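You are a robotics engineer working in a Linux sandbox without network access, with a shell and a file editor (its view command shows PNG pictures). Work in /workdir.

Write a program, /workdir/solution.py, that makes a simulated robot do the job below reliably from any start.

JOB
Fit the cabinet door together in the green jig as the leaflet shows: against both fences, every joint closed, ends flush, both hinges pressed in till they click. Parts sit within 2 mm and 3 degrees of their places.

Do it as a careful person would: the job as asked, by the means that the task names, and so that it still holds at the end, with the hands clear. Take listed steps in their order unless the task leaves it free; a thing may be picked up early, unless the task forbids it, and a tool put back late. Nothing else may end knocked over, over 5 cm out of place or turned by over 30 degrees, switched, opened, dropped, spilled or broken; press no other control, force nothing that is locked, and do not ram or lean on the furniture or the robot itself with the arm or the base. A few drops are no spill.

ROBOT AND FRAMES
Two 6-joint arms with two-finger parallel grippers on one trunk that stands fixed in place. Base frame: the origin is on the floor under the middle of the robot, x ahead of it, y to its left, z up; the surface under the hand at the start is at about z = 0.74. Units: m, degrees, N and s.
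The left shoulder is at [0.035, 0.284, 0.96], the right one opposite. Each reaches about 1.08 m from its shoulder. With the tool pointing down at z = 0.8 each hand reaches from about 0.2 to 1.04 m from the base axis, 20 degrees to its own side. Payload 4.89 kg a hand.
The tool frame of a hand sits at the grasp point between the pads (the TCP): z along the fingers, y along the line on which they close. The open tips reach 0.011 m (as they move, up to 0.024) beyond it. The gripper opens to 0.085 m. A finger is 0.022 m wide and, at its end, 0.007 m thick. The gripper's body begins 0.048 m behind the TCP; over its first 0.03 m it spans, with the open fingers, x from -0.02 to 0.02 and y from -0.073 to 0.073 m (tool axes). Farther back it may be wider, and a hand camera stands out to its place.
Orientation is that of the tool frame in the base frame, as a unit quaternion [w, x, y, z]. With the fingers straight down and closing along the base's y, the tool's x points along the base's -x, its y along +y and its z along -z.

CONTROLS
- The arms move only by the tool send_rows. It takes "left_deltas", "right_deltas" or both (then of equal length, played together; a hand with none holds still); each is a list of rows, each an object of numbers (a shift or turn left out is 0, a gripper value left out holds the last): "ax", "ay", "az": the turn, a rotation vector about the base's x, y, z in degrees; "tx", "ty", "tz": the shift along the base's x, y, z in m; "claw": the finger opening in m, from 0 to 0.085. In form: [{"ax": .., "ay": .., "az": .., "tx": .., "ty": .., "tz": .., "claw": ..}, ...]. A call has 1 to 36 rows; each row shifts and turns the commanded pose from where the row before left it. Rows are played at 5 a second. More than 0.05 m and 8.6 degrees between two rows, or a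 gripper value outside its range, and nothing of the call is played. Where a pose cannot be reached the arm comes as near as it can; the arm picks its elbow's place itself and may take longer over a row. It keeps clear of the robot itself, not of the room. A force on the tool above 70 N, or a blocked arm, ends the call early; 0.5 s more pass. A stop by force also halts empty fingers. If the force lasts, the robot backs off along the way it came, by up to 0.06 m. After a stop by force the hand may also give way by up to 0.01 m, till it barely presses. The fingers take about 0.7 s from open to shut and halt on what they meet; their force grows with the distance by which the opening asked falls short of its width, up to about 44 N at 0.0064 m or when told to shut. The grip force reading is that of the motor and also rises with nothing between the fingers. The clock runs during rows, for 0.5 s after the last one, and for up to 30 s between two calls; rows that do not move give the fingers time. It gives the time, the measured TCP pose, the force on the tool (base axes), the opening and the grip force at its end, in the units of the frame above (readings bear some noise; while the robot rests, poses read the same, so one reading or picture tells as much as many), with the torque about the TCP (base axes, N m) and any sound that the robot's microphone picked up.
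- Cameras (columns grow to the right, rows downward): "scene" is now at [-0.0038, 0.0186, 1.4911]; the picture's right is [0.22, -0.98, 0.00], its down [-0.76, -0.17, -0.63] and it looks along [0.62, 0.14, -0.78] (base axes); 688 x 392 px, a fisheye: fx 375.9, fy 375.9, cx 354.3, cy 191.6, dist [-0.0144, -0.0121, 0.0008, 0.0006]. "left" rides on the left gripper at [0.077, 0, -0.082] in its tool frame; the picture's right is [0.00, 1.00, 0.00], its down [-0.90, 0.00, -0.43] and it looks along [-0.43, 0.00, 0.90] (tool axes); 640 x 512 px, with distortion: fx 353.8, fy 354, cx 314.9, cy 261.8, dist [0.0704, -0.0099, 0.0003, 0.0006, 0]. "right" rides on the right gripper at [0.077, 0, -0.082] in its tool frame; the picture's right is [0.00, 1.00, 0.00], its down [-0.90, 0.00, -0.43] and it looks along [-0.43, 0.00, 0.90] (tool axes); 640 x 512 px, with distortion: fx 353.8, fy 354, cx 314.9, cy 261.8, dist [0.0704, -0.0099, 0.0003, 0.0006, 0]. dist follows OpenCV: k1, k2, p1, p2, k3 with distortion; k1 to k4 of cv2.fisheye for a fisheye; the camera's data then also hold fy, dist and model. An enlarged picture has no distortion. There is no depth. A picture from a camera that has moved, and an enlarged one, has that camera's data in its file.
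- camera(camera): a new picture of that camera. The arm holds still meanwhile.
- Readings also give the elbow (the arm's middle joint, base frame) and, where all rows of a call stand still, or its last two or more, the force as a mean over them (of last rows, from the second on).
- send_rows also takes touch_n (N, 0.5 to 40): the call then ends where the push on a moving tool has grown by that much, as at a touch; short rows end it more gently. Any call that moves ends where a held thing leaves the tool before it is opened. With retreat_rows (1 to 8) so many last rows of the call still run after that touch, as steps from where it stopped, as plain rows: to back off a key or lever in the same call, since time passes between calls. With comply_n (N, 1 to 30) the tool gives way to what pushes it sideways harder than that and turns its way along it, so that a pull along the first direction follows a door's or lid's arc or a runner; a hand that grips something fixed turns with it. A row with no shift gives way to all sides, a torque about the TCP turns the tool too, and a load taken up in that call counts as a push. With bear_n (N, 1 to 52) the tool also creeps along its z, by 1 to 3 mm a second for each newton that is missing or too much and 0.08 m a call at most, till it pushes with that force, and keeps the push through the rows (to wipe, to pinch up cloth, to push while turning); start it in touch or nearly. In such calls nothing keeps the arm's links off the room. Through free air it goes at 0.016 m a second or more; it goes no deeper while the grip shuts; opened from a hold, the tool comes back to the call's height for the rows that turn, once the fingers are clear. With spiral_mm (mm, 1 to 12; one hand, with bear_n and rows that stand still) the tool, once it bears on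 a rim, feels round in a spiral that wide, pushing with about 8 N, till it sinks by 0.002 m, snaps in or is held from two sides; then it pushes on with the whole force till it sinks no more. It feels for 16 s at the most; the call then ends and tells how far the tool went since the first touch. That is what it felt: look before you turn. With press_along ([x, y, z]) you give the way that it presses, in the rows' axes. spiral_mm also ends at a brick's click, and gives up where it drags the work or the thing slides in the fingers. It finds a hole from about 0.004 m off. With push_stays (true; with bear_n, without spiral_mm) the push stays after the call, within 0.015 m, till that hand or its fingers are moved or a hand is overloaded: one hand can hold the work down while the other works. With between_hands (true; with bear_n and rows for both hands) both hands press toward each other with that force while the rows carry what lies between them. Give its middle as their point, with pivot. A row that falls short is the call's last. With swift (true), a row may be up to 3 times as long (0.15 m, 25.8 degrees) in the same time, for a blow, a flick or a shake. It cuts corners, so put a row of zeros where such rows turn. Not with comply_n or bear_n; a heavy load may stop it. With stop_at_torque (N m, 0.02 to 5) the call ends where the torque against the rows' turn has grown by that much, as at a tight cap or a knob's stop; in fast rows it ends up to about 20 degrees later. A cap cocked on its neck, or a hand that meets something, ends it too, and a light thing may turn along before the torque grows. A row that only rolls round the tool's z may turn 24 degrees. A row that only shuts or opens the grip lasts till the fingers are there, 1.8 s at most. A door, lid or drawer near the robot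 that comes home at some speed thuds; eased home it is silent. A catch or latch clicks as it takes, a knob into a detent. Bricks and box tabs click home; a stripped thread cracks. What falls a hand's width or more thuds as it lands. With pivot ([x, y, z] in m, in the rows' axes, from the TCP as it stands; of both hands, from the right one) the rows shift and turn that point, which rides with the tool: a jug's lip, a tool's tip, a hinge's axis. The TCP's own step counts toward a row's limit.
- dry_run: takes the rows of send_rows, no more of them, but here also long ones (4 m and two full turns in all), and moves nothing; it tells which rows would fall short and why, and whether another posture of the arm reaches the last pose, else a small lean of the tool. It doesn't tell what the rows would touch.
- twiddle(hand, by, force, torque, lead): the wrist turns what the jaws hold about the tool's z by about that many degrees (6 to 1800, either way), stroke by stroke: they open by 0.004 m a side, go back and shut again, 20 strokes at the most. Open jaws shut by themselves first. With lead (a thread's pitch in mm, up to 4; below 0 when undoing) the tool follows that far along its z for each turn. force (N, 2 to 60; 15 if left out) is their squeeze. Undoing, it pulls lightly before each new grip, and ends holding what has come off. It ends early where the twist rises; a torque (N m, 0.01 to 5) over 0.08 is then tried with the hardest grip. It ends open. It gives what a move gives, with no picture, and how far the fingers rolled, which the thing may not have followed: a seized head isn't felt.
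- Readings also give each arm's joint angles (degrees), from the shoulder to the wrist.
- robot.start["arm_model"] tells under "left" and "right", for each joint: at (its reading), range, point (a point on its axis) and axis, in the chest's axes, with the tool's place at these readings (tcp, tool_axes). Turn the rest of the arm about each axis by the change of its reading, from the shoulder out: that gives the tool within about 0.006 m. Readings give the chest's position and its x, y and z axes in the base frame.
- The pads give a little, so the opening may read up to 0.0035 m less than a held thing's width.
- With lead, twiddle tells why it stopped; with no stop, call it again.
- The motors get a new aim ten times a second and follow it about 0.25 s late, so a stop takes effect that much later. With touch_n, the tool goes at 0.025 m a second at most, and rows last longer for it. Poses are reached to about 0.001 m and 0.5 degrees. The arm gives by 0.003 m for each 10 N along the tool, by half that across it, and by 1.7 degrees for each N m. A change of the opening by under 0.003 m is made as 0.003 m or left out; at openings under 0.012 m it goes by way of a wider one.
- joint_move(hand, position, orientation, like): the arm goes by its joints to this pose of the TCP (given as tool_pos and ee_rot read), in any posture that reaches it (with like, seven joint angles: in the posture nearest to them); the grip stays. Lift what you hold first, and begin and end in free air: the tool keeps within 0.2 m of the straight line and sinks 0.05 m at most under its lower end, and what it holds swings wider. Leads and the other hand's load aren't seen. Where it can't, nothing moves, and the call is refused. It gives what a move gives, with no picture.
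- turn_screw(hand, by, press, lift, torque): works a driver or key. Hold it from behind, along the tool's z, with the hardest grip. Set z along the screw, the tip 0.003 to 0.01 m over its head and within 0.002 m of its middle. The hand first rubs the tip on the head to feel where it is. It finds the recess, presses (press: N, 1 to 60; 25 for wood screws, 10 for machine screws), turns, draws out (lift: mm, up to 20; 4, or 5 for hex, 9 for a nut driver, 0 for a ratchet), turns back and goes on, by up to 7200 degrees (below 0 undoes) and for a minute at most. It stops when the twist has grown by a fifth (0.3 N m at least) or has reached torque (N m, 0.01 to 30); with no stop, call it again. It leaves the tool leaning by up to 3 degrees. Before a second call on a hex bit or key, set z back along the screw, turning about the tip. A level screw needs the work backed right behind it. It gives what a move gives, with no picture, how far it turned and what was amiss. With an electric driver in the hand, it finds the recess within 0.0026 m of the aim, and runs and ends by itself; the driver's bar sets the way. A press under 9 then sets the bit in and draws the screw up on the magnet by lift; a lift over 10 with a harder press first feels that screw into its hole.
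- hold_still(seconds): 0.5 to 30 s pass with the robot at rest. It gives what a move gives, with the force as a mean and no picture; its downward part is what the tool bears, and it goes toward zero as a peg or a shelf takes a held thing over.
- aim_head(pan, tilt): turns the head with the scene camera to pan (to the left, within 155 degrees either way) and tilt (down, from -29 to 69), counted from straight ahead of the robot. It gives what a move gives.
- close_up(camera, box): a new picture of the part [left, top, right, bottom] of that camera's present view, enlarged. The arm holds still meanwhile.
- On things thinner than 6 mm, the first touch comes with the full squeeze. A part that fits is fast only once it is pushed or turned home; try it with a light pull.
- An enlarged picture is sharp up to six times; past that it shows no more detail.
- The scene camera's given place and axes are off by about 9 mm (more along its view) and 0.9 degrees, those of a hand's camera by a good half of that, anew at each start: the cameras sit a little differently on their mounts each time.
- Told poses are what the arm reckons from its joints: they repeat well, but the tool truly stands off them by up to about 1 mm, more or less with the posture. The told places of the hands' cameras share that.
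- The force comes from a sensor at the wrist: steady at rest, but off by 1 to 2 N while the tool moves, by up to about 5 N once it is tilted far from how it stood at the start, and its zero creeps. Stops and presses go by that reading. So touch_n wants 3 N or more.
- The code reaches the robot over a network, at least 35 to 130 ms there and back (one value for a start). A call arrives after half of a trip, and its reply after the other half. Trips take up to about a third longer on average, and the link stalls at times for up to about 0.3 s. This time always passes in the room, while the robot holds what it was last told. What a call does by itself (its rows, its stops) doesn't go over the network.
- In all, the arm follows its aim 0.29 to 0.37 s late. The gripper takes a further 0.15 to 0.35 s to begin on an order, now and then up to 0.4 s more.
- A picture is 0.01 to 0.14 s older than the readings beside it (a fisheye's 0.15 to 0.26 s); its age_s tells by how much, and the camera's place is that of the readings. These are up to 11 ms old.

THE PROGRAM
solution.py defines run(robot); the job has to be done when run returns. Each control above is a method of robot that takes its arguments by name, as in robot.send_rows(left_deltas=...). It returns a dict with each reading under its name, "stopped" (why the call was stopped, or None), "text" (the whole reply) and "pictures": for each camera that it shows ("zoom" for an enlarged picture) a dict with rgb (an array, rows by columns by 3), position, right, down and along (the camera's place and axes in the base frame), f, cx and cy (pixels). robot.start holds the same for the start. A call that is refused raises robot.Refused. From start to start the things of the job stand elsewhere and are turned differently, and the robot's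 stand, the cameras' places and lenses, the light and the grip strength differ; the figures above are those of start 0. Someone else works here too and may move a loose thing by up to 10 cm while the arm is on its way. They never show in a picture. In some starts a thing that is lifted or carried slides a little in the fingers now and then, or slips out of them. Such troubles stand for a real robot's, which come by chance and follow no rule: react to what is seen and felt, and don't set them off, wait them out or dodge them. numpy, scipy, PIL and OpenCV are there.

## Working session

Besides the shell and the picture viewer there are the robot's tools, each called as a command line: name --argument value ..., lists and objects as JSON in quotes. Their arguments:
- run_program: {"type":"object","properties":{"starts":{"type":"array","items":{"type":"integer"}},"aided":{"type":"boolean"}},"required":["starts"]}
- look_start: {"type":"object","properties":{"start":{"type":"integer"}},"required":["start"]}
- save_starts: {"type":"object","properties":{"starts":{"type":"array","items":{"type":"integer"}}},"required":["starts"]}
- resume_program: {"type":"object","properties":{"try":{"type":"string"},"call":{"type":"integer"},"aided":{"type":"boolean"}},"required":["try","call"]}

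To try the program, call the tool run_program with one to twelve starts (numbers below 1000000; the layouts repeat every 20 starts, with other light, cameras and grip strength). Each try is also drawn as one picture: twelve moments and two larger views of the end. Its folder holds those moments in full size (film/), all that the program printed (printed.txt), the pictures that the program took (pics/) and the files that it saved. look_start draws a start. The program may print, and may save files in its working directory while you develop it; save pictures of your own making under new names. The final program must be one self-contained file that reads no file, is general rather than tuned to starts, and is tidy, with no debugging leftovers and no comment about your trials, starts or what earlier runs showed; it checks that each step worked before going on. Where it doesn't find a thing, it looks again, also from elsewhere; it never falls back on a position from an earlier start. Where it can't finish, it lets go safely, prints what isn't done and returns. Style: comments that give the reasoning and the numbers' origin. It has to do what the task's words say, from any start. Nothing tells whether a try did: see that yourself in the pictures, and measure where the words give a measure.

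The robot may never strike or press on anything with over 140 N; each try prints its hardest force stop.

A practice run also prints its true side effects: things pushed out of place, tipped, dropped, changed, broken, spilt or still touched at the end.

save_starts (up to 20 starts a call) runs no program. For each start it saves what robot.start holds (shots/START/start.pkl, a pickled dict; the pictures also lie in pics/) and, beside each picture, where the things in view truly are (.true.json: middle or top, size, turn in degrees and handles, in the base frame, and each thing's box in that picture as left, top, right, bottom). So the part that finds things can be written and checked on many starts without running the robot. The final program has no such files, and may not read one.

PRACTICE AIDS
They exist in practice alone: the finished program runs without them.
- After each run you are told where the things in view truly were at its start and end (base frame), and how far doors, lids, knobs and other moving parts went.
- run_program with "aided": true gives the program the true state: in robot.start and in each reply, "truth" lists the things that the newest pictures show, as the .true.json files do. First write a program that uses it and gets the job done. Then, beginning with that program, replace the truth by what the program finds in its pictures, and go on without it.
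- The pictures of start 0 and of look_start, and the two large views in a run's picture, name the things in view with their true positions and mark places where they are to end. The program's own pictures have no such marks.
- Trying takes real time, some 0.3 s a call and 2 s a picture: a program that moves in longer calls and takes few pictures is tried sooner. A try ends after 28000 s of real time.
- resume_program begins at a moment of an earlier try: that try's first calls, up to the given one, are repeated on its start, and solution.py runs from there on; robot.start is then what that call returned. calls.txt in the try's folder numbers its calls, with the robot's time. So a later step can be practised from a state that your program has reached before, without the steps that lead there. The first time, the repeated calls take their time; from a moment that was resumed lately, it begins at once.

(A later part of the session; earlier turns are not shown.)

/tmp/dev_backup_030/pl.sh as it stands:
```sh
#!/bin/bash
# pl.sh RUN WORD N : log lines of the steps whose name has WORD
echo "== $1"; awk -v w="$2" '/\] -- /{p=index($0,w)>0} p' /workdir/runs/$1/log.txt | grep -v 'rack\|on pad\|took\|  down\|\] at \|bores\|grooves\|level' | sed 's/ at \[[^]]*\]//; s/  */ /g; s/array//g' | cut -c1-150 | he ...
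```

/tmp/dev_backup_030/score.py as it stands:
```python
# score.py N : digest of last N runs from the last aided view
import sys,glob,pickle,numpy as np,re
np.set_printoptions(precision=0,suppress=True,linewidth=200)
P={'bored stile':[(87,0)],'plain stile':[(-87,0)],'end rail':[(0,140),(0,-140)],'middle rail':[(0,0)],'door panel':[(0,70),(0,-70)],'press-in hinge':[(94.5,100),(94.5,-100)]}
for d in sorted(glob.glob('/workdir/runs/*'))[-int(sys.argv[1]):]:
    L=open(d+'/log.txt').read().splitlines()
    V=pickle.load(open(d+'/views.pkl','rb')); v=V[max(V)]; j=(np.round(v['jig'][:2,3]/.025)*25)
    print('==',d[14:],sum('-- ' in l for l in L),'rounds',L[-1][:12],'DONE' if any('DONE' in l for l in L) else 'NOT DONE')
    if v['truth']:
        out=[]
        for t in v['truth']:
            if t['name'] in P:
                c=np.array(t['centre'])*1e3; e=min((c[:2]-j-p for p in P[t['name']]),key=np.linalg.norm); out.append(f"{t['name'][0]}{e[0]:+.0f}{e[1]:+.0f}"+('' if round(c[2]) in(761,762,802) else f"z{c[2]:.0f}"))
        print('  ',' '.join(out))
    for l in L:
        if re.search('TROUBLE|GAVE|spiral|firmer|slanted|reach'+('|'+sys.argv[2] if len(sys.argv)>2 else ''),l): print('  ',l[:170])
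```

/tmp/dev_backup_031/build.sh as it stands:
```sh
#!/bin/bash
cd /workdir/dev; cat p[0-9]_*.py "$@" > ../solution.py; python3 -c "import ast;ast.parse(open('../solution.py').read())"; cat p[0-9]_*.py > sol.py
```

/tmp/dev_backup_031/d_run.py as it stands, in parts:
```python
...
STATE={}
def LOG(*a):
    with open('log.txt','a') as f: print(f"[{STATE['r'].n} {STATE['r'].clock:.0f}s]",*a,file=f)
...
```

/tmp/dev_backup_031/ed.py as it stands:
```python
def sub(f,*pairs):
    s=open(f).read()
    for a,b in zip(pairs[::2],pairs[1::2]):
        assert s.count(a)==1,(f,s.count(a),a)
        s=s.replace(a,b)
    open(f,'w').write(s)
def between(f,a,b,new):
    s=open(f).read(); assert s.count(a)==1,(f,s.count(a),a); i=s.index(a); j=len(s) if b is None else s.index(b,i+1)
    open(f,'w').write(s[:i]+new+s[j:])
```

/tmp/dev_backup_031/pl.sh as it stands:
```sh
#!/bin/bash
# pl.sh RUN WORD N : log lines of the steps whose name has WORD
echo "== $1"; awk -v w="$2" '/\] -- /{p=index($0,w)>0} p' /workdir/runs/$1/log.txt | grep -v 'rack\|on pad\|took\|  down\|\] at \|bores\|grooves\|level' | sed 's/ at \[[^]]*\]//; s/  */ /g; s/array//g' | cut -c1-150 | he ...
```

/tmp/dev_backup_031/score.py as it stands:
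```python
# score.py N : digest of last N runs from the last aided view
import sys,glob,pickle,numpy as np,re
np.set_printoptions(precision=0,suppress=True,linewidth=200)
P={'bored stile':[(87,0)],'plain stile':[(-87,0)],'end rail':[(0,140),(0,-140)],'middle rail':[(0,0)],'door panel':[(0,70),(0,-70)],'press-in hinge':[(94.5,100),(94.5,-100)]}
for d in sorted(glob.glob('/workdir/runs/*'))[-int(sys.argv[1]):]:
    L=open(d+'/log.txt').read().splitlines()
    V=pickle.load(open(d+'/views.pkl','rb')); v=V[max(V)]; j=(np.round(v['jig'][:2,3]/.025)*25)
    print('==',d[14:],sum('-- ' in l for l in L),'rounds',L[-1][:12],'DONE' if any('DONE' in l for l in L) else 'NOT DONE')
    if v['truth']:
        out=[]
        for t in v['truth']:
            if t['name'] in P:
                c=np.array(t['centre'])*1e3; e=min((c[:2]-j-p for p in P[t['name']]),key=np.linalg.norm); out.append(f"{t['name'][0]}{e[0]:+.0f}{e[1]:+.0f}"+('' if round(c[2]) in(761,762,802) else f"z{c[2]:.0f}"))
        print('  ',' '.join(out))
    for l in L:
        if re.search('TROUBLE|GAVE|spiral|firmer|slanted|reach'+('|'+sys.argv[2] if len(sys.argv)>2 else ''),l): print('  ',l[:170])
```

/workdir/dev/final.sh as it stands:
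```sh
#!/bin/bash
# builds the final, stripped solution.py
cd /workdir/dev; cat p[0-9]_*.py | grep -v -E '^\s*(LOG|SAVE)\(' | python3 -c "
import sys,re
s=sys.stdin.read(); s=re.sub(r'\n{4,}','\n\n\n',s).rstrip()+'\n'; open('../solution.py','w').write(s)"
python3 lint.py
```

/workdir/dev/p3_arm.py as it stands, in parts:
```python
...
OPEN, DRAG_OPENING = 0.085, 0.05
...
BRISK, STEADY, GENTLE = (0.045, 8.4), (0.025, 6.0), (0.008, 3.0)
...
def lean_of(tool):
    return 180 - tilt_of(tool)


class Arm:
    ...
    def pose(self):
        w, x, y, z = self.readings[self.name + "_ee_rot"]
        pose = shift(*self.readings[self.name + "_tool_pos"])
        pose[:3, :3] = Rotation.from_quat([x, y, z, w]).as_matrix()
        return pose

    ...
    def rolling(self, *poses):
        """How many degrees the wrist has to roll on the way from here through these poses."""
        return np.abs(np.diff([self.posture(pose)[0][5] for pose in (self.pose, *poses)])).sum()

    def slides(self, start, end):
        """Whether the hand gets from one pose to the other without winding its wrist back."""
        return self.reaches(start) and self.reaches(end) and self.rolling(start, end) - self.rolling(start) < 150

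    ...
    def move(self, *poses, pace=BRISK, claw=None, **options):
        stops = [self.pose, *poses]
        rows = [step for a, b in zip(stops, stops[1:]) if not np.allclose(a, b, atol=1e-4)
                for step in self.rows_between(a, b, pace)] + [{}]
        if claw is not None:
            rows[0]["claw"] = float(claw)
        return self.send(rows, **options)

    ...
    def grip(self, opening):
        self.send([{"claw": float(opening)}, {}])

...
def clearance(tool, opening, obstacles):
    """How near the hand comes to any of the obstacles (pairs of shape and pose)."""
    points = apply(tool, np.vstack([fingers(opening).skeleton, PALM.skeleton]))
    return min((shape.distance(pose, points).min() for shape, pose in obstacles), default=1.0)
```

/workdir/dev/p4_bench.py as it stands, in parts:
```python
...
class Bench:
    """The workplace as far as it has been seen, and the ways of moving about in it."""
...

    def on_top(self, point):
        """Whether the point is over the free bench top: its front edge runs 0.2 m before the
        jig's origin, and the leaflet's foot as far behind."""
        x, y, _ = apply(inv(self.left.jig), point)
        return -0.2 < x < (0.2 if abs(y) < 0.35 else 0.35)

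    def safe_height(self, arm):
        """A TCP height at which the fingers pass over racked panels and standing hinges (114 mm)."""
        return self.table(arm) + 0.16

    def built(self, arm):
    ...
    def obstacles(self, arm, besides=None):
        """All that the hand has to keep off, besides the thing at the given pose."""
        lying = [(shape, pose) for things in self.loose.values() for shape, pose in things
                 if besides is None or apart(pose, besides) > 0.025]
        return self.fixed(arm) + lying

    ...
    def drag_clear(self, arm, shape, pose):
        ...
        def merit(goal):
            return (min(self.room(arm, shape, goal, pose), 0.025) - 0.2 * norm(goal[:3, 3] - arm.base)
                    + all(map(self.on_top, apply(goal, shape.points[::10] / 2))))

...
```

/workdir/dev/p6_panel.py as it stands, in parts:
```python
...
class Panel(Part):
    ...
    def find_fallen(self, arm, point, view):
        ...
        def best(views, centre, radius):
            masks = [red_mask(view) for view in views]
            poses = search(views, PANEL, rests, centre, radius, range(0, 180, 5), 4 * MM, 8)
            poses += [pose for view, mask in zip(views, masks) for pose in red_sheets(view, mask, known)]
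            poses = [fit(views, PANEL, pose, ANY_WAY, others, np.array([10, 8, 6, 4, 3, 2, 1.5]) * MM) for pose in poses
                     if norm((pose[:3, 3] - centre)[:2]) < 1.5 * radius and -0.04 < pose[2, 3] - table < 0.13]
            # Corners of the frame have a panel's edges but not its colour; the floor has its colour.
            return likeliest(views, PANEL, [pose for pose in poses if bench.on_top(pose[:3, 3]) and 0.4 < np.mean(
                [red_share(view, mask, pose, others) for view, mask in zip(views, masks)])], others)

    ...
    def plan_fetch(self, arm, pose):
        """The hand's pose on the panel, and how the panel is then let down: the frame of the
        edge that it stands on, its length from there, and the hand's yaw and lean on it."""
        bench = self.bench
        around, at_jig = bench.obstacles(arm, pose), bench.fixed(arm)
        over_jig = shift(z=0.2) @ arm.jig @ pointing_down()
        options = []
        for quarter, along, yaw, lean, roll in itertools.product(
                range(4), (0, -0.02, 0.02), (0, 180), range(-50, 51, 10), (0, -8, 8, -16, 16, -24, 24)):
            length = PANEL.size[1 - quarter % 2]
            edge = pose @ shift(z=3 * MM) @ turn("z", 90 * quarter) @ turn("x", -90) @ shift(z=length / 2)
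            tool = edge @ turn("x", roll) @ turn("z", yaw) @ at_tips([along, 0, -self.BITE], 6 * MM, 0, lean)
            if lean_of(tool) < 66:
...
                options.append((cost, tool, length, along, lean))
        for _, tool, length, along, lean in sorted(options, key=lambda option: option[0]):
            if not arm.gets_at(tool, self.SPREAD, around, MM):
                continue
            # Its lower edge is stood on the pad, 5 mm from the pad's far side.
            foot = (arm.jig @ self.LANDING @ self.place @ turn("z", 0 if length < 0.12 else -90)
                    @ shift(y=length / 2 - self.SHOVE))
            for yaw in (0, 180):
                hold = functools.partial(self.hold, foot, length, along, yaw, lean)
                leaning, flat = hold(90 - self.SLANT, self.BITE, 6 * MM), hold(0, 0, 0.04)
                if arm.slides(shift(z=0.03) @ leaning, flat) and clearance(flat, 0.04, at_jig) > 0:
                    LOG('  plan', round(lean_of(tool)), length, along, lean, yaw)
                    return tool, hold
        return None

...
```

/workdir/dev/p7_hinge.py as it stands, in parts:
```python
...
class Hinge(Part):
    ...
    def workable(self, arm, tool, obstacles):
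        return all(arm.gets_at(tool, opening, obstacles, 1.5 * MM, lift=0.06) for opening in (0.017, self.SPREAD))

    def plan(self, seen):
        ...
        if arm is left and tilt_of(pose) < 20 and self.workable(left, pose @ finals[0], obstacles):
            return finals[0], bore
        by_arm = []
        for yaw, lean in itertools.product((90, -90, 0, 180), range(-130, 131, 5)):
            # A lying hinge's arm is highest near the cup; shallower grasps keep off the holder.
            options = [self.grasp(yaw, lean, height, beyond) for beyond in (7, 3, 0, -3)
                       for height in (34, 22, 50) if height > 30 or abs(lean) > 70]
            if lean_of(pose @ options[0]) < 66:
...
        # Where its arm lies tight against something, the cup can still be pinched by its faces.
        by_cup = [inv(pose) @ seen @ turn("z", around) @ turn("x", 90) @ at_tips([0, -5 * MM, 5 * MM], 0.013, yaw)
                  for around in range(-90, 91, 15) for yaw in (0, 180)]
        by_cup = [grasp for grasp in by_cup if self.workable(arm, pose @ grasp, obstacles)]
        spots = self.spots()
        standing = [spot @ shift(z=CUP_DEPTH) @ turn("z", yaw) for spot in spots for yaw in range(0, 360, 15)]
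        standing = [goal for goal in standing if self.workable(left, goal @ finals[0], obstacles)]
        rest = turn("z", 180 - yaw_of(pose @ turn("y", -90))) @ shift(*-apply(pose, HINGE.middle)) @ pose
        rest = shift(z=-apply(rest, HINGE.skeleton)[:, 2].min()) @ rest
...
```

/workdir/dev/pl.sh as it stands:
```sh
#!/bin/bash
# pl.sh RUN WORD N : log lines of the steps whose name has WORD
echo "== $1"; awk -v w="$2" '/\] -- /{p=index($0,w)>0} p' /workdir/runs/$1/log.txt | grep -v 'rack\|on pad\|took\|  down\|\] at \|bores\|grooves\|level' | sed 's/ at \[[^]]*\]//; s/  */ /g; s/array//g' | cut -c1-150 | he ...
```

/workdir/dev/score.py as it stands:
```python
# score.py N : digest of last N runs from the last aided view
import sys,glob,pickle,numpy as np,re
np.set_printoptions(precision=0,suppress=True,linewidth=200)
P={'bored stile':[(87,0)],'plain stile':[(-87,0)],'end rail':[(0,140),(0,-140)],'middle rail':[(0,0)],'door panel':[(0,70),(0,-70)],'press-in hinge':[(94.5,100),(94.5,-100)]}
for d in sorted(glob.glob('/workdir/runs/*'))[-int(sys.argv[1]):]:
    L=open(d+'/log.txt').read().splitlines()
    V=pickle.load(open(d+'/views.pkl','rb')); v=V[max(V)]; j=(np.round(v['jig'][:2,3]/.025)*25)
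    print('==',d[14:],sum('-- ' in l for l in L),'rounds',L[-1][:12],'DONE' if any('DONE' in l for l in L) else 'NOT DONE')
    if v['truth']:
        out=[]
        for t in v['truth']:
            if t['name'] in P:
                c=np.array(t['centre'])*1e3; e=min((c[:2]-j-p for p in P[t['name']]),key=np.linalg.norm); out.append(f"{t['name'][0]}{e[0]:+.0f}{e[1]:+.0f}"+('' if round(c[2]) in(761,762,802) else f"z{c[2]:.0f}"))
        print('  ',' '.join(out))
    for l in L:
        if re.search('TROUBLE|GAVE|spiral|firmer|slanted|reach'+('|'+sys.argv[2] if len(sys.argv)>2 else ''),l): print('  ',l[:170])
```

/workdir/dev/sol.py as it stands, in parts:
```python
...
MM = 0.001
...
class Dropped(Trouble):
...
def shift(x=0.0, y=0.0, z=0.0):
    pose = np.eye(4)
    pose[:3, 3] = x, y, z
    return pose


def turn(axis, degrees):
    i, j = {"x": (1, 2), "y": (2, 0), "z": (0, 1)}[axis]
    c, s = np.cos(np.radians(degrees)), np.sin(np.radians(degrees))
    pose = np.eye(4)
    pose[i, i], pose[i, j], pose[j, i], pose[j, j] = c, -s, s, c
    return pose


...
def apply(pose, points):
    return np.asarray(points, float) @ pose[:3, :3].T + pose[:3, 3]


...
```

run_program --starts '[35,24,26,31,32,34,37,38]'

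```text
start 35: the program ran to its end; ended at 914 s after 489 calls; force stops 0; side effects: none; picture: runs/040_start35/film.png
truly, at the start (base frame, m): bored stile middle [0.649, 0.285, 0.749], turned -2.0 degrees; plain stile middle [0.646, 0.392, 0.749], turned 5.0 degrees; end rail middle [0.568, -0.275, 0.749], turned -81.0 degrees; middle rail middle [0.571, -0.187, 0.749], turned -94.0 degrees; end rail middle [0.606, -0.422, 0.749], turned 160.0 degrees; door panel middle [0.728, -0.276, 0.801], turned 0.0 degrees; door panel middle [0.796, -0.26, 0.801], turned 0.0 degrees; press-in hinge middle [0.593, 0.516, 0.759], turned 7.0 degrees; press-in hinge middle [0.72, 0.555, 0.749], turned -73.0 degrees; hinge holder middle [0.67, 0.48, 0.751], turned 0.0 degrees; panel holder middle [0.762, -0.268, 0.757], turned -77.0 degrees
truly, at the end (base frame, m): 
second hinge: a part slipped out of the fingers

start 24: the program ran to its end; ended at 871 s after 494 calls; force stops 0; side effects: none; picture: runs/040_start24/film.png
truly, at the start (base frame, m): bored stile middle [0.645, 0.389, 0.749], turned -4.0 degrees; plain stile middle [0.67, 0.5, 0.749], turned 1.0 degrees; end rail middle [0.556, -0.141, 0.749], turned -128.0 degrees; middle rail middle [0.514, -0.346, 0.749], turned -1.0 degrees; end rail middle [0.632, -0.353, 0.749], turned -133.0 degrees; door panel middle [0.674, -0.139, 0.801], turned 0.0 degrees; door panel middle [0.744, -0.146, 0.801], turned 0.0 degrees; press-in hinge middle [0.501, 0.637, 0.759], turned -33.0 degrees; press-in hinge middle [0.677, 0.643, 0.749], turned -5.0 degrees; panel holder middle [0.709, -0.142, 0.757], turned -95.0 degrees
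truly, at the end (base frame, m): bored stile middle [0.712, 0.15, 0.761], turned -90.0 degrees; plain stile middle [0.538, 0.15, 0.761], turned -90.0 degrees; end rail middle [0.625, 0.01, 0.761], turned 90.0 degrees; middle rail middle [0.625, 0.15, 0.761], turned 90.0 degrees; end rail middle [0.625, 0.29, 0.761], turned -90.0 degrees; door panel middle [0.626, 0.22, 0.761], turned -90.0 degrees; door panel middle [0.625, 0.08, 0.761], turned -90.0 degrees; press-in hinge middle [0.719, 0.25, 0.802], turned -90.0 degrees; press-in hinge middle [0.719, 0.05, 0.802], turned -90.0 degrees; hinge holder middle [0.56, 0.62, 0.751], turned 11.0 degrees; panel holder middle [0.709, -0.142, 0.757], turned -95.0 degrees

start 26: the program ran to its end; ended at 871 s after 508 calls; force stops 0; side effects: none; picture: runs/040_start26/film.png
truly, at the start (base frame, m): bored stile middle [0.757, 0.242, 0.749], turned -3.0 degrees; plain stile middle [0.821, 0.339, 0.749], turned 2.0 degrees; end rail middle [0.651, -0.313, 0.749], turned -89.0 degrees; middle rail middle [0.635, -0.229, 0.749], turned -93.0 degrees; end rail middle [0.593, -0.453, 0.749], turned 25.0 degrees; door panel middle [0.878, -0.332, 0.801], turned -90.0 degrees; door panel middle [0.945, -0.31, 0.801], turned -90.0 degrees; press-in hinge middle [0.721, 0.506, 0.749], turned -84.0 degrees; press-in hinge middle [0.805, 0.56, 0.749], turned -133.0 degrees; panel holder middle [0.911, -0.321, 0.757], turned -72.0 degrees
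truly, at the end (base frame, m): bored stile middle [0.812, 0.0, 0.761], turned -90.0 degrees; plain stile middle [0.638, 0.0, 0.761], turned -90.0 degrees; end rail middle [0.725, 0.139, 0.761], turned -90.0 degrees; middle rail middle [0.725, 0.0, 0.761], turned -90.0 degrees; end rail middle [0.725, -0.14, 0.761], turned 90.0 degrees; door panel middle [0.724, 0.07, 0.761], turned -90.0 degrees; door panel middle [0.724, -0.07, 0.761], turned -90.0 degrees; press-in hinge middle [0.819, -0.1, 0.802], turned -90.0 degrees; press-in hinge middle [0.819, 0.1, 0.802], turned -90.0 degrees; hinge holder middle [0.802, 0.456, 0.751], turned 8.0 degrees
first end rail: the first end rail is no longer where it was

start 31: the program ran to its end; ended at 872 s after 515 calls; force stops 0; side effects: none; picture: runs/040_start31/film.png
truly, at the start (base frame, m): bored stile middle [0.912, 0.032, 0.749], turned -88.0 degrees; plain stile middle [0.748, 0.322, 0.749], turned 167.0 degrees; end rail middle [0.81, -0.457, 0.749], turned 97.0 degrees; middle rail middle [0.659, -0.181, 0.749], turned -95.0 degrees; end rail middle [0.605, -0.461, 0.749], turned -40.0 degrees; door panel middle [0.722, -0.304, 0.801], turned 0.0 degrees; door panel middle [0.788, -0.283, 0.801], turned 0.0 degrees; press-in hinge middle [0.728, 0.629, 0.749], turned 105.0 degrees; press-in hinge middle [0.812, 0.591, 0.749], turned -169.0 degrees; panel holder middle [0.755, -0.294, 0.757], turned -72.0 degrees
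truly, at the end (base frame, m):

start 32: the program ran to its end; ended at 819 s after 446 calls; force stops 0; side effects: none; picture: runs/040_start32/film.png
truly, at the start (base frame, m): bored stile middle [0.754, 0.305, 0.749], turned -173.0 degrees; plain stile middle [0.73, 0.401, 0.749], turned 0.0 degrees; end rail middle [0.635, -0.269, 0.749], turned 115.0 degrees; middle rail middle [0.64, -0.171, 0.749], turned 89.0 degrees; end rail middle [0.72, -0.483, 0.749], turned 29.0 degrees; door panel middle [0.783, -0.23, 0.801], turned 0.0 degrees; door panel middle [0.852, -0.244, 0.801], turned 0.0 degrees; press-in hinge middle [0.675, 0.555, 0.749], turned 77.0 degrees; press-in hinge middle [0.783, 0.561, 0.749], turned -9.0 degrees; panel holder middle [0.818, -0.237, 0.757], turned -102.0 degrees; hinge holder middle [0.72, 0.48, 0.751], turned 0.0 degrees
truly, at the end (base frame, m): bored stile middle [0.812, 0.05, 0.761], turned -90.0 degrees; plain stile middle [0.638, 0.05, 0.761], turned -90.0 degrees; end rail middle [0.725, 0.19, 0.761], turned -90.0 degrees; middle rail middle [0.725, 0.05, 0.761], turned 90.0 degrees; end rail middle [0.725, -0.091, 0.761], turned 90.0 degrees; door panel middle [0.725, 0.119, 0.761], turned -90.0 degrees; door panel middle [0.724, -0.021, 0.761], turned -90.0 degrees; press-in hinge middle [0.819, 0.15, 0.802], turned -90.0 degrees; press-in hinge middle [0.819, -0.05, 0.802], turned -90.0 degrees; hinge holder middle [0.72, 0.48, 0.751], turned 0.0 degrees; panel holder middle [0.818, -0.237, 0.757], turned -102.0 degrees

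start 34: the program ran to its end; ended at 905 s after 509 calls; force stops 0; side effects: none; picture: runs/040_start34/film.png
truly, at the start (base frame, m): bored stile middle [0.696, 0.333, 0.749], turned -8.0 degrees; plain stile middle [0.738, 0.434, 0.749], turned -1.0 degrees; end rail middle [0.622, -0.281, 0.749], turned 76.0 degrees; middle rail middle [0.615, -0.188, 0.749], turned -98.0 degrees; end rail middle [0.767, -0.42, 0.749], turned 44.0 degrees; door panel middle [0.827, -0.24, 0.801], turned 0.0 degrees; door panel middle [0.894, -0.219, 0.801], turned 0.0 degrees; press-in hinge middle [0.69, 0.549, 0.792], turned -17.0 degrees; press-in hinge middle [0.854, 0.553, 0.759], turned -52.0 degrees; hinge holder middle [0.736, 0.534, 0.751], turned -17.0 degrees; panel holder middle [0.86, -0.229, 0.757], turned -72.0 degrees; leaflet middle [1.054, 0.074, 0.873], turned -84.0 degrees
truly, at the end (base frame, m): 
middle rail: a part slipped out of the fingers
middle rail: a part slipped out of the fingers
second hinge: the second hinge did not enter its bore
second hinge: the second hinge did not enter its bore

start 37: the program ran to its end; ended at 823 s after 463 calls; force stops 0; side effects: none; picture: runs/040_start37/film.png
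truly, at the start (base frame, m): bored stile middle [0.729, 0.302, 0.749], turned 2.0 degrees; plain stile middle [0.737, 0.39, 0.749], turned 0.0 degrees; end rail middle [0.648, -0.415, 0.749], turned 9.0 degrees; middle rail middle [0.624, -0.185, 0.749], turned -94.0 degrees; end rail middle [0.997, -0.222, 0.749], turned -28.0 degrees; door panel middle [0.761, -0.282, 0.801], turned 0.0 degrees; door panel middle [0.824, -0.252, 0.801], turned 0.0 degrees; press-in hinge middle [0.734, 0.6, 0.749], turned -148.0 degrees; press-in hinge middle [0.686, 0.484, 0.792], turned 4.0 degrees; panel holder middle [0.792, -0.267, 0.757], turned -64.0 degrees; hinge holder middle [0.639, 0.48, 0.751], turned 4.0 degrees
truly, at the end (base frame, m): bored stile middle [0.812, 0.05, 0.761], turned -90.0 degrees; plain stile middle [0.638, 0.05, 0.761], turned -90.0 degrees; end rail middle [0.725, 0.19, 0.761], turned -90.0 degrees; middle rail middle [0.725, 0.05, 0.761], turned -90.0 degrees; end rail middle [0.725, -0.091, 0.761], turned 90.0 degrees; door panel middle [0.726, 0.119, 0.761], turned -90.0 degrees; door panel middle [0.724, -0.021, 0.761], turned -90.0 degrees; press-in hinge middle [0.819, 0.15, 0.802], turned -90.0 degrees; press-in hinge middle [0.819, -0.05, 0.802], turned -90.0 degrees; hinge holder middle [0.638, 0.48, 0.751], turned 4.0 degrees; panel holder middle [0.792, -0.267, 0.757], turned -64.0 degrees
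second end rail: the second end rail is no longer where it was

start 38: the program ran to its end; ended at 818 s after 468 calls; force stops 0; side effects: none; picture: runs/040_start38/film.png
truly, at the start (base frame, m): bored stile middle [0.656, 0.199, 0.749], turned -180.0 degrees; plain stile middle [0.723, 0.284, 0.749], turned 2.0 degrees; end rail middle [0.623, -0.432, 0.749], turned 73.0 degrees; middle rail middle [0.671, -0.323, 0.749], turned -88.0 degrees; end rail middle [0.564, -0.562, 0.749], turned -2.0 degrees; door panel middle [0.822, -0.343, 0.801], turned 0.0 degrees; door panel middle [0.892, -0.35, 0.801], turned 0.0 degrees; press-in hinge middle [0.62, 0.463, 0.749], turned 3.0 degrees; press-in hinge middle [0.857, 0.423, 0.749], turned -146.0 degrees; panel holder middle [0.857, -0.347, 0.757], turned -96.0 degrees; hinge holder middle [0.731, 0.389, 0.751], turned 2.0 degrees
truly, at the end (base frame, m): bored stile middle [0.762, -0.05, 0.761], turned -90.0 degrees; plain stile middle [0.588, -0.05, 0.761], turned -90.0 degrees; end rail middle [0.675, 0.09, 0.761], turned -90.0 degrees; middle rail middle [0.675, -0.051, 0.761], turned -90.0 degrees; end rail middle [0.675, -0.191, 0.761], turned 90.0 degrees; door panel middle [0.674, 0.02, 0.761], turned -90.0 degrees; door panel middle [0.674, -0.12, 0.761], turned -90.0 degrees; press-in hinge middle [0.769, -0.15, 0.802], turned -90.0 degrees; press-in hinge middle [0.769, 0.05, 0.802], turned -90.0 degrees; hinge holder middle [0.731, 0.389, 0.751], turned 2.0 degrees; panel holder middle [0.857, -0.347, 0.757], turned -96.0 degrees
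```

```bash
cd /workdir/dev; python3 - <<'EOF'
import cv2,numpy as np
ims=[cv2.imread(f'/workdir/runs/{r}/film.png')[600:] for r in ('040_start34','040_start31','040_start35')]
cv2.imwrite('/tmp/a.png',np.vstack(ims))
EOF
./pl.sh 040_start34 "second hinge" 60 | cut -c1-150; python3 score.py 8 | cut -c1-140
```

```text
== 040_start34
[363 628s] -- second hinge
[366 634s] holder 0.9 glints [0.85 0.55 0.75]
[370 639s] inspect [0.65 0.65] 93 0.25
[370 639s] second hinge yaw -52.0 tilt 92.5
[370 639s] plan 0 48 45 -60
[372 648s] last look 0.68
[379 667s] -- second hinge
[384 675s] inspect [0.64 0.64] 0 0.23
[384 675s] second hinge yaw -59.9 tilt 0.3
[386 678s] last look 0.71
[391 687s] in hand [ 0.56 -0.21 0.8 0.15 -0.94 -0.01] 0.67 bore [0.51 0.36] 0.95
[397 696s] sank -0.5 rim -0.6 [ 0.19 0.3 1.11 0.23 -0.11 -0.05]
[398 713s] KEY the left tool went since the first touch [-0.0004, -0.0008, -0.0008]
[398 713s] spiral [-0.11 -1. 0.21] [0.4 1.3 7. ]
[399 715s] TROUBLE the second hinge did not enter its bore
[399 715s] -- second hinge
[408 730s] inspect [0.65 0.65] 0 0.23
[408 730s] second hinge yaw -60.0 tilt 0.2
[410 733s] last look 0.68
[417 745s] in hand [ 0.21 -0.26 1.18 0.19 -0.92 -0.17] 0.7 bore [ 0.58 -0.36] 0.95
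[423 754s] sank -0.1 rim -0.4 [-0.84 0.14 0.5 -0.23 -0.12 -0.06]
[424 771s] KEY the left tool went since the first touch [0.0001, 0.0006, -0.0002]
[424 771s] spiral [-0.54 0.54 0.2 ] [-4.5 -2.7 10.4]
[425 772s] TROUBLE the second hinge did not enter its bore
[425 772s] -- second hinge
[434 788s] inspect [0.67 0.67] 1 0.23
[434 788s] second hinge yaw -59.9 tilt 0.6
[436 792s] last look 0.71
[441 801s] in hand [ 0.47 -0.16 1.58 0.05 -0.8 -0.17] 0.68 bore [ 0.39 -0.47] 0.95
[446 810s] sank 9.3 rim 2.4 [ 0.41 -1.24 -11.71 0. -0.23 0.17]
[452 820s] KEY heard snap
[452 820s] pressed [-0.38 0.36 -0.07] [-6.5 3.2 25.2] snap
[453 821s] STOPPED stopped in row 4 (left hand): the held thing left the tool; the commanded pose is now the measured one
== 040_start24 42 rounds [493 868s] - DONE
== 040_start26 44 rounds [507 867s] - DONE
   [89 140s] TROUBLE the first end rail is no longer where it was
== 040_start31 43 rounds [514 868s] - DONE
   [53 76s]   slanted 0.35 at [619.33 515.57 750.57] yaw 0.4 tilt 5.3
== 040_start32 40 rounds [445 815s] - DONE
== 040_start34 42 rounds [508 902s] - DONE
   [158 279s] TROUBLE a part slipped out of the fingers
   [169 293s]   slanted 0.89 at [ 614.59 -189.99  749.77] yaw 172.3 tilt 0.0
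   [176 306s] TROUBLE a part slipped out of the fingers
   [187 320s]   slanted 0.9 at [ 616.23 -180.5   749.77] yaw -179.0 tilt 0.0
   [398 713s]   spiral [-0.11 -1.    0.21] [0.4 1.3 7. ]
   [399 715s] TROUBLE the second hinge did not enter its bore
   [424 771s]   spiral [-0.54  0.54  0.2 ] [-4.5 -2.7 10.4]
   [425 772s] TROUBLE the second hinge did not enter its bore
== 040_start35 42 rounds [488 910s] - DONE
   [389 731s] TROUBLE a part slipped out of the fingers
== 040_start37 41 rounds [462 819s] - DONE
   [244 428s] TROUBLE the second end rail is no longer where it was
== 040_start38 40 rounds [467 814s] - DONE
```

View /tmp/a.png

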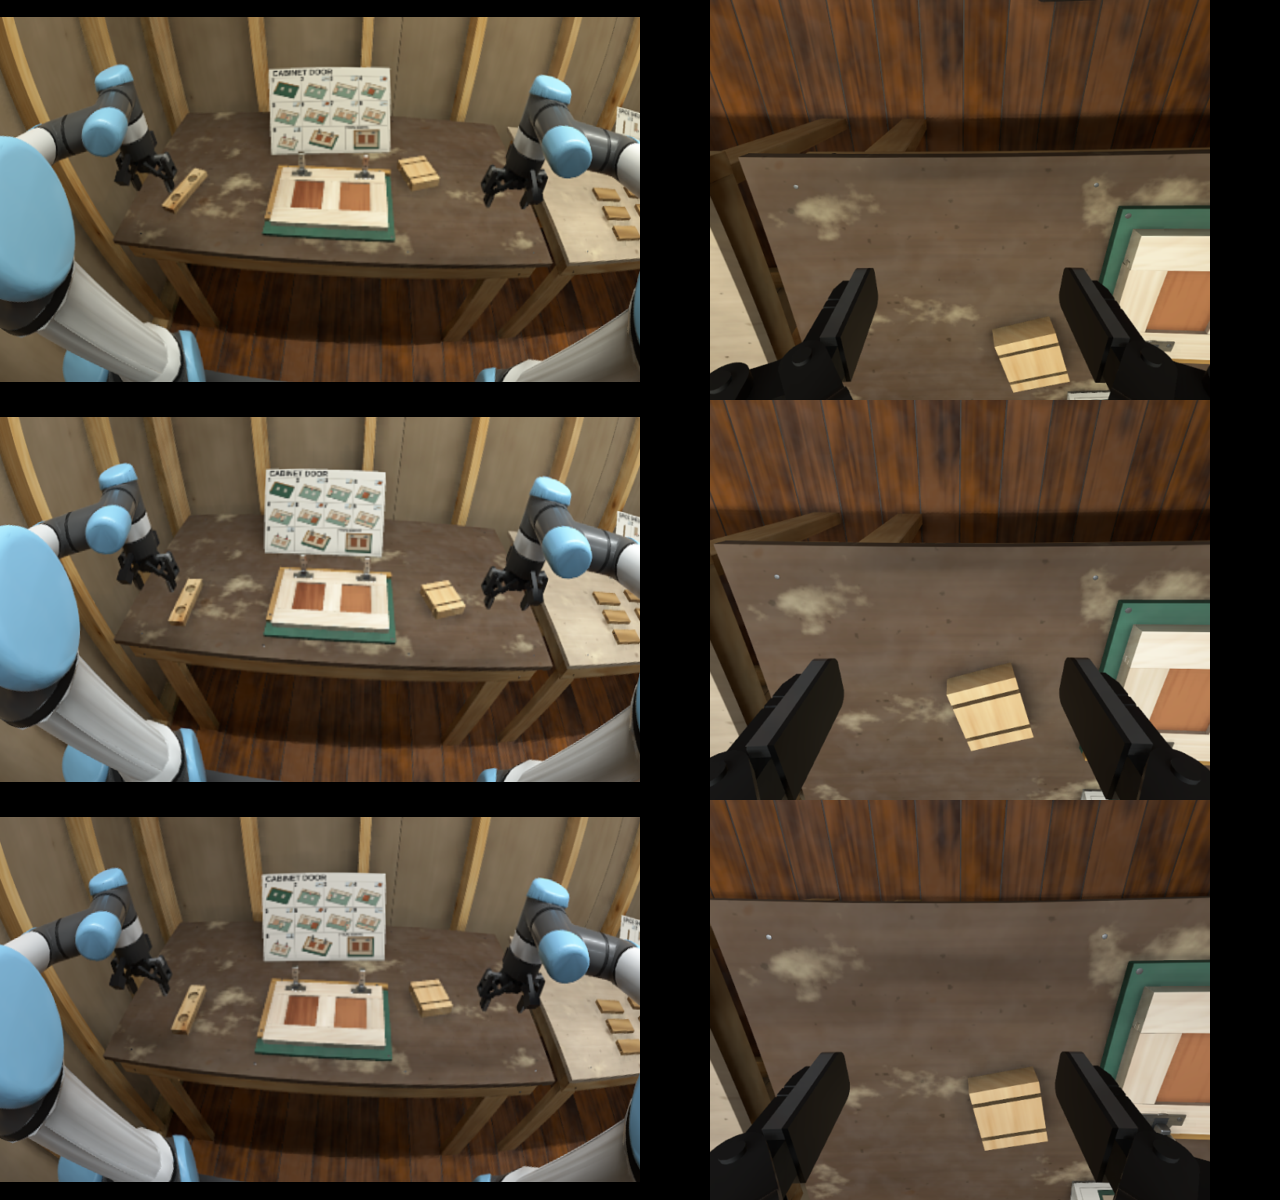

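```bash
cd /workdir/dev; cat > q.py <<'EOF'
from ed import *
between('p4_bench.py','    def on_top','    def safe_height','''    def on_top(self, point):
        """Whether the point is over the bench top, whose front edge runs 0.2 m before the jig's origin."""
        return apply(inv(self.left.jig), point)[0] > -0.2

    def in_the_open(self, point):
        """The same, and off the leaflet, whose foot stands as far behind the origin."""
        x, y, _ = apply(inv(self.left.jig), point)
        return self.on_top(point) and x < (0.2 if abs(y) < 0.3 else 0.35)

''')
sub('p4_bench.py','all(map(self.on_top,','all(map(self.in_the_open,')
s=open('p7_hinge.py').read().replace('bench.on_top(','bench.in_the_open('); open('p7_hinge.py','w').write(s)
sub('p7_hinge.py','''                by_arm += itertools.islice((grasp for grasp in options if self.workable(arm, pose @ grasp, obstacles)), 1)
''','''                usable = (grasp for grasp in options if self.workable(arm, pose @ grasp, obstacles))
                by_arm += itertools.islice(usable, 1)
''')
sub('p6_panel.py','''                cost = lean_of(tool) + abs(lean) + 5 * abs(roll) + 1000 * abs(along) + 0.02 * arm.rolling(tool, over_jig)
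''','''                skew = abs(lean) + 5 * abs(roll) + abs(along) / MM
                cost = lean_of(tool) + skew + 0.02 * arm.rolling(tool, over_jig)
''')
EOF
python3 q.py; ./final.sh; cat > hook.py <<'EOF'
# drop wooden parts rolled and from higher up, so that they land anyhow
STATE['steps'][:]=[p for p in STATE['steps'][:7] if isinstance(p,FrameMember)][:5]
rng=np.random.default_rng(int(STATE['r'].start['left_tool_pos'][0]*1e4)); n={}
_pick=Bench.pick_up
def pick_up(self,arm,pose,hang):
    _pick(self,arm,pose,hang); part=STATE['steps'][0]
    if part.name in n: return
    n[part.name]=1; up=shift(z=.05)@arm.pose
    for a in (62,-62):
        end=shift(z=.02)@up@turn('x',a)
        if arm.slides(up,end) and clearance(end,.06,self.obstacles(arm))>.003:
            arm.move(up,end,pace=STEADY)
            try: arm.grip(OPEN)
            except Dropped: pass
            arm.loaded=False; LOG('INJECTED roll',a); p=arm.pose; arm.move(arm.pose@shift(z=-.04),pace=STEADY); raise Dropped(p)
Bench.pick_up=pick_up
EOF
./build.sh d_run.py
```

```text
2128 lines; debug words: ['open(', 'open(', 'open(', 'open(']
UNUSED __init__ {'self'}
UNUSED table {'self'}
UNUSED let_go {'self'}
never used: {'run'}
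```

run_program --starts '[12,4]' --aided true

```text
start 12: the program ran to its end; ended at 542 s after 319 calls; force stops 0; side effects: none; picture: runs/041_start12/film.png
truly, at the start (base frame, m): bored stile middle [0.754, 0.305, 0.749], turned -173.0 degrees; plain stile middle [0.73, 0.401, 0.749], turned 0.0 degrees; end rail middle [0.635, -0.269, 0.749], turned 115.0 degrees; middle rail middle [0.64, -0.171, 0.749], turned 89.0 degrees; end rail middle [0.72, -0.483, 0.749], turned 29.0 degrees; door panel middle [0.783, -0.23, 0.801], turned 0.0 degrees; door panel middle [0.852, -0.244, 0.801], turned 0.0 degrees; press-in hinge middle [0.675, 0.555, 0.749], turned 77.0 degrees; press-in hinge middle [0.783, 0.561, 0.749], turned -9.0 degrees; hinge holder middle [0.72, 0.48, 0.751], turned 0.0 degrees; panel holder middle [0.818, -0.237, 0.757], turned -102.0 degrees
truly, at the end (base frame, m): bored stile middle [0.812, 0.048, 0.761], turned -90.0 degrees; plain stile middle [0.73, 0.401, 0.749], turned 0.0 degrees; end rail middle [0.725, 0.19, 0.761], turned -90.0 degrees; middle rail middle [0.725, 0.049, 0.761], turned 90.0 degrees; end rail middle [0.725, -0.09, 0.761], turned 90.0 degrees; door panel middle [0.783, -0.23, 0.801], turned 0.0 degrees; door panel middle [0.852, -0.244, 0.801], turned 0.0 degrees; press-in hinge middle [0.675, 0.555, 0.749], turned 77.0 degrees; press-in hinge middle [0.783, 0.561, 0.749], turned -9.0 degrees; hinge holder middle [0.72, 0.48, 0.751], turned 0.0 degrees; panel holder middle [0.818, -0.237, 0.757], turned -102.0 degrees
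bored stile: a part slipped out of the fingers
first end rail: a part slipped out of the fingers
middle rail: a part slipped out of the fingers
second end rail: a part slipped out of the fingers

start 4: the program ran to its end; ended at 1027 s after 627 calls; force stops 0; side effects: none; picture: runs/041_start4/film.png
truly, at the start (base frame, m): bored stile middle [0.645, 0.389, 0.749], turned -4.0 degrees; plain stile middle [0.67, 0.5, 0.749], turned 1.0 degrees; end rail middle [0.556, -0.141, 0.749], turned -128.0 degrees; middle rail middle [0.514, -0.346, 0.749], turned -1.0 degrees; end rail middle [0.632, -0.353, 0.749], turned -133.0 degrees; door panel middle [0.674, -0.139, 0.801], turned 0.0 degrees; door panel middle [0.744, -0.146, 0.801], turned 0.0 degrees; press-in hinge middle [0.501, 0.637, 0.759], turned -33.0 degrees; press-in hinge middle [0.677, 0.643, 0.749], turned -5.0 degrees; panel holder middle [0.709, -0.142, 0.757], turned -95.0 degrees; hinge holder middle [0.559, 0.62, 0.751], turned 11.0 degrees
truly, at the end (base frame, m): bored stile middle [0.712, 0.15, 0.761], turned -90.0 degrees; plain stile middle [0.67, 0.5, 0.749], turned 1.0 degrees; end rail middle [0.625, 0.29, 0.761], turned -90.0 degrees; middle rail middle [0.625, 0.149, 0.761], turned 90.0 degrees; end rail middle [0.625, 0.01, 0.761], turned 90.0 degrees; door panel middle [0.674, -0.139, 0.801], turned 0.0 degrees; door panel middle [0.744, -0.146, 0.801], turned 0.0 degrees; press-in hinge middle [0.501, 0.637, 0.759], turned -33.0 degrees; press-in hinge middle [0.677, 0.643, 0.749], turned -5.0 degrees; hinge holder middle [0.559, 0.62, 0.751], turned 11.0 degrees; panel holder middle [0.709, -0.142, 0.757], turned -95.0 degrees
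bored stile: a part slipped out of the fingers
bored stile: the bored stile stood on its edge
bored stile: the bored stile stood on its edge
bored stile: the bored stile stood on its edge
bored stile: the bored stile stood on its edge
bored stile: the bored stile stood on its edge
bored stile: the bored stile stood on its edge
first end rail: a part slipped out of the fingers
middle rail: a part slipped out of the fingers
second end rail: a part slipped out of the fingers
```

```bash
cd /workdir/dev; python3 score.py 2 'INJ|on edge|drag clear' | tr -s ' ' | cut -c1-170 | head -70
```

```text
== 041_start12 22 rounds [318 539s] - DONE
 b+0-2 p+92+351z749 e+0+0 m+0-1 e+0+0 d+58-210z801 d+127-224z801 p-144+405z749 p-36+411z749
 [55 88s] INJECTED roll 62
 [56 90s] TROUBLE a part slipped out of the fingers
 [66 104s] slanted 0.97 at [764.25 285.76 749.67] yaw 174.4 tilt 0.0 err [ 0.25 -0.24 0.67] true yaw 174.0 tilt 0
 [111 183s] INJECTED roll 62
 [112 185s] TROUBLE a part slipped out of the fingers
 [122 199s] slanted 0.82 at [ 631.77 -285.72 749.57] yaw -1.1 tilt 0.0 err [-1.23 0.28 0.57] true yaw 89.0 tilt 0
 [160 270s] drag clear [-13.89 -20.79] 0 90
 [176 304s] INJECTED roll 62
 [177 305s] TROUBLE a part slipped out of the fingers
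 [187 320s] slanted 0.9 at [ 629.33 -210.22 749.57] yaw 34.8 tilt 0.0 err [-0.67 -0.22 0.57] true yaw 125.0 tilt 0
 [243 416s] INJECTED roll 62
 [244 418s] TROUBLE a part slipped out of the fingers
 [254 433s] slanted 0.79 at [ 700.03 -494.35 749.57] yaw 120.5 tilt 0.0 err [-0.97 -0.35 0.57] true yaw 31.0 tilt 0
== 041_start4 26 rounds [626 1023s] DONE
 b+0+0 p+132+350z749 e+0+0 m+0-1 e+0+0 d+49-219z801 d+119-226z801 p-218+387z759 p-42+393z749
 [55 90s] INJECTED roll 62
 [56 91s] TROUBLE a part slipped out of the fingers
 [66 106s] slanted 0.96 at [669.82 500. 749.77] yaw 1.0 tilt 0.0 err [ 26.82 121. -18.23] true yaw 1.0 tilt 90
 [72 114s] slanted 0.27 at [586.99 351.3 778.91] yaw 1.2 tilt 18.7 err [-56.01 -27.7 10.91] true yaw 1.0 tilt 90
 [72 114s] on edge 0.95 (array([0.64, 0.38, 0.74]), np.float64(1.2201254819032383))
 [76 125s] TROUBLE the bored stile stood on its edge
 [87 141s] slanted 0.96 at [669.68 500.05 749.77] yaw -179.0 tilt 0.0 err [ 25.68 143.05 -12.23] true yaw 0.0 tilt 30
 [93 149s] slanted 0.38 at [580.52 358.29 749.34] yaw 0.1 tilt 2.9 err [-63.48 1.29 -12.66] true yaw 0.0 tilt 30
 [93 149s] on edge 0.49 (array([0.66, 0.38, 0.74]), np.float64(-0.007651612379726233))
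 [101 160s] slanted 0.96 at [669.67 500.21 749.77] yaw 1.0 tilt 0.0 err [ 25.67 143.21 -12.23] true yaw 0.0 tilt 30
 [101 160s] on edge 0.45 (array([0.68, 0.48, 0.74]), np.float64(1.067783313459798))
 [109 172s] slanted 0.34 at [581.01 354.87 756.39] yaw -180.0 tilt 7.6 err [-62.99 -2.13 -5.61] true yaw 0.0 tilt 30
 [126 201s] slanted 0.96 at [669.97 500.13 749.77] yaw 1.0 tilt 0.0 err [ 25.97 143.13 -12.23] true yaw 0.0 tilt 30
 [132 209s] slanted 0.35 at [695.72 358.43 749.33] yaw 0.0 tilt 2.8 err [ 51.72 1.43 -12.67] true yaw 0.0 tilt 30
 [132 209s] on edge 0.55 (array([0.56, 0.38, 0.74]), np.float64(0.1345506100026054))
 [136 220s] TROUBLE the bored stile stood on its edge
 [147 236s] slanted 0.96 at [669.72 500.07 749.77] yaw 1.0 tilt 0.0 err [ 25.72 143.07 -12.23] true yaw 0.0 tilt 30
 [153 244s] slanted 0.37 at [580.3 358.4 749.39] yaw 0.1 tilt 2.9 err [-63.7 1.4 -12.61] true yaw 0.0 tilt 30
 [153 244s] on edge 0.49 (array([0.66, 0.38, 0.74]), np.float64(-0.0021167417744764314))
 [161 256s] slanted 0.96 at [669.94 500.12 749.77] yaw -179.0 tilt 0.0 err [ 25.94 143.12 -12.23] true yaw 0.0 tilt 30
 [161 256s] on edge 0.35 (array([0.64, 0.37, 0.74]), np.float64(0.015931687466114865))
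 [169 268s] slanted 0.36 at [579.68 357.8 750.74] yaw 0.1 tilt 5.9 err [-64.32 0.8 -11.26] true yaw 0.0 tilt 30
 [185 294s] slanted 0.96 at [669.89 500.12 749.77] yaw -179.0 tilt 0.0 err [ 25.89 143.12 -12.23] true yaw 0.0 tilt 30
 [191 302s] slanted 0.4 at [643.21 354.93 757.19] yaw 0.0 tilt 6.9 err [-0.79 -2.07 -4.81] true yaw 0.0 tilt 30
 [191 302s] on edge 0.53 (array([0.65, 0.38, 0.74]), np.float64(0.03157803347818515))
 [195 313s] TROUBLE the bored stile stood on its edge
 [206 329s] slanted 0.96 at [669.96 500.07 749.77] yaw 1.0 tilt 0.0 err [ 25.96 143.07 -12.23] true yaw 0.0 tilt 30
 [212 336s] slanted 0.4 at [580.49 358.15 749.56] yaw -179.9 tilt 3.0 err [-63.51 1.15 -12.44] true yaw 0.0 tilt 30
 [212 336s] on edge 0.49 (array([0.66, 0.38, 0.74]), np.float64(-0.015236935607474045))
 [220 348s] slanted 0.96 at [669.82 500.08 749.77] yaw 1.0 tilt 0.0 err [ 25.82 143.08 -12.23] true yaw 0.0 tilt 30
 [220 348s] on edge 0.37 (array([0.64, 0.37, 0.74]), np.float64(0.07673154208552575))
 [228 360s] slanted 0.35 at [580.94 354.8 756.39] yaw -180.0 tilt 7.6 err [-63.06 -2.2 -5.61] true yaw 0.0 tilt 30
 [244 386s] slanted 0.96 at [669.74 500.26 749.77] yaw -179.0 tilt 0.0 err [ 25.74 143.26 -12.23] true yaw 0.0 tilt 30
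 [250 394s] slanted 0.35 at [697.2 358.33 749.61] yaw 0.0 tilt 2.9 err [ 53.2 1.33 -12.39] true yaw 0.0 tilt 30
 [250 394s] on edge 0.59 (array([0.57, 0.38, 0.74]), np.float64(0.2033307883857896))
 [254 406s] TROUBLE the bored stile stood on its edge
 [265 422s] slanted 0.96 at [669.92 499.94 749.77] yaw 1.0 tilt 0.0 err [ 25.92 142.94 -12.23] true yaw 0.0 tilt 30
 [271 430s] slanted 0.44 at [585.4 357.15 760.79] yaw 0.0 tilt 23.2 err [-58.6 0.15 -1.21] true yaw 0.0 tilt 30
 [271 430s] on edge 0.47 (array([0.66, 0.38, 0.74]), np.float64(0.024661069102651586))
 [279 441s] slanted 0.96 at [669.74 500.1 749.77] yaw -179.0 tilt 0.0 err [ 25.74 143.1 -12.23] true yaw 0.0 tilt 30
 [279 441s] on edge 0.36 (array([0.64, 0.37, 0.74]), np.float64(0.030328305144377482))
 [287 453s] slanted 0.35 at [580.72 354.85 756.5 ] yaw -180.0 tilt 7.6 err [-63.28 -2.15 -5.5 ] true yaw 0.0 tilt 30
 [303 479s] slanted 0.96 at [669.75 500.17 749.77] yaw -179.0 tilt 0.0 err [ 25.75 143.17 -12.23] true yaw 0.0 tilt 30
 [309 487s] slanted 0.4 at [643.38 354.99 757.37] yaw -0.0 tilt 6.8 err [-0.62 -2.01 -4.63] true yaw 0.0 tilt 30
 [309 487s] on edge 0.54 (array([0.57, 0.38, 0.74]), np.float64(0.2585037902216272))
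 [313 498s] TROUBLE the bored stile stood on its edge
 [324 515s] slanted 0.96 at [669.71 500.03 749.77] yaw 1.0 tilt 0.0 err [ 25.71 143.03 -12.23] true yaw 0.0 tilt 30
 [330 523s] slanted 0.4 at [580.28 358.35 748.74] yaw -179.9 tilt 2.4 err [-63.72 1.35 -13.26] true yaw 0.0 tilt 30
 [330 523s] on edge 0.46 (array([0.66, 0.38, 0.74]), np.float64(-0.005453491399226565))
 [338 534s] slanted 0.96 at [669.91 500. 749.77] yaw 1.0 tilt 0.0 err [ 25.91 143. -12.23] true yaw 0.0 tilt 30
 [338 534s] on edge 0.34 (array([0.64, 0.37, 0.74]), np.float64(0.043920646122973965))
 [346 547s] slanted 0.35 at [580.87 354.91 756.68] yaw -180.0 tilt 7.6 err [-63.13 -2.09 -5.32] true yaw 0.0 tilt 30
 [362 572s] slanted 0.96 at [670.01 500.01 749.77] yaw -179.0 tilt 0.0 err [ 26.01 143.01 -12.23] true yaw 0.0 tilt 30
```

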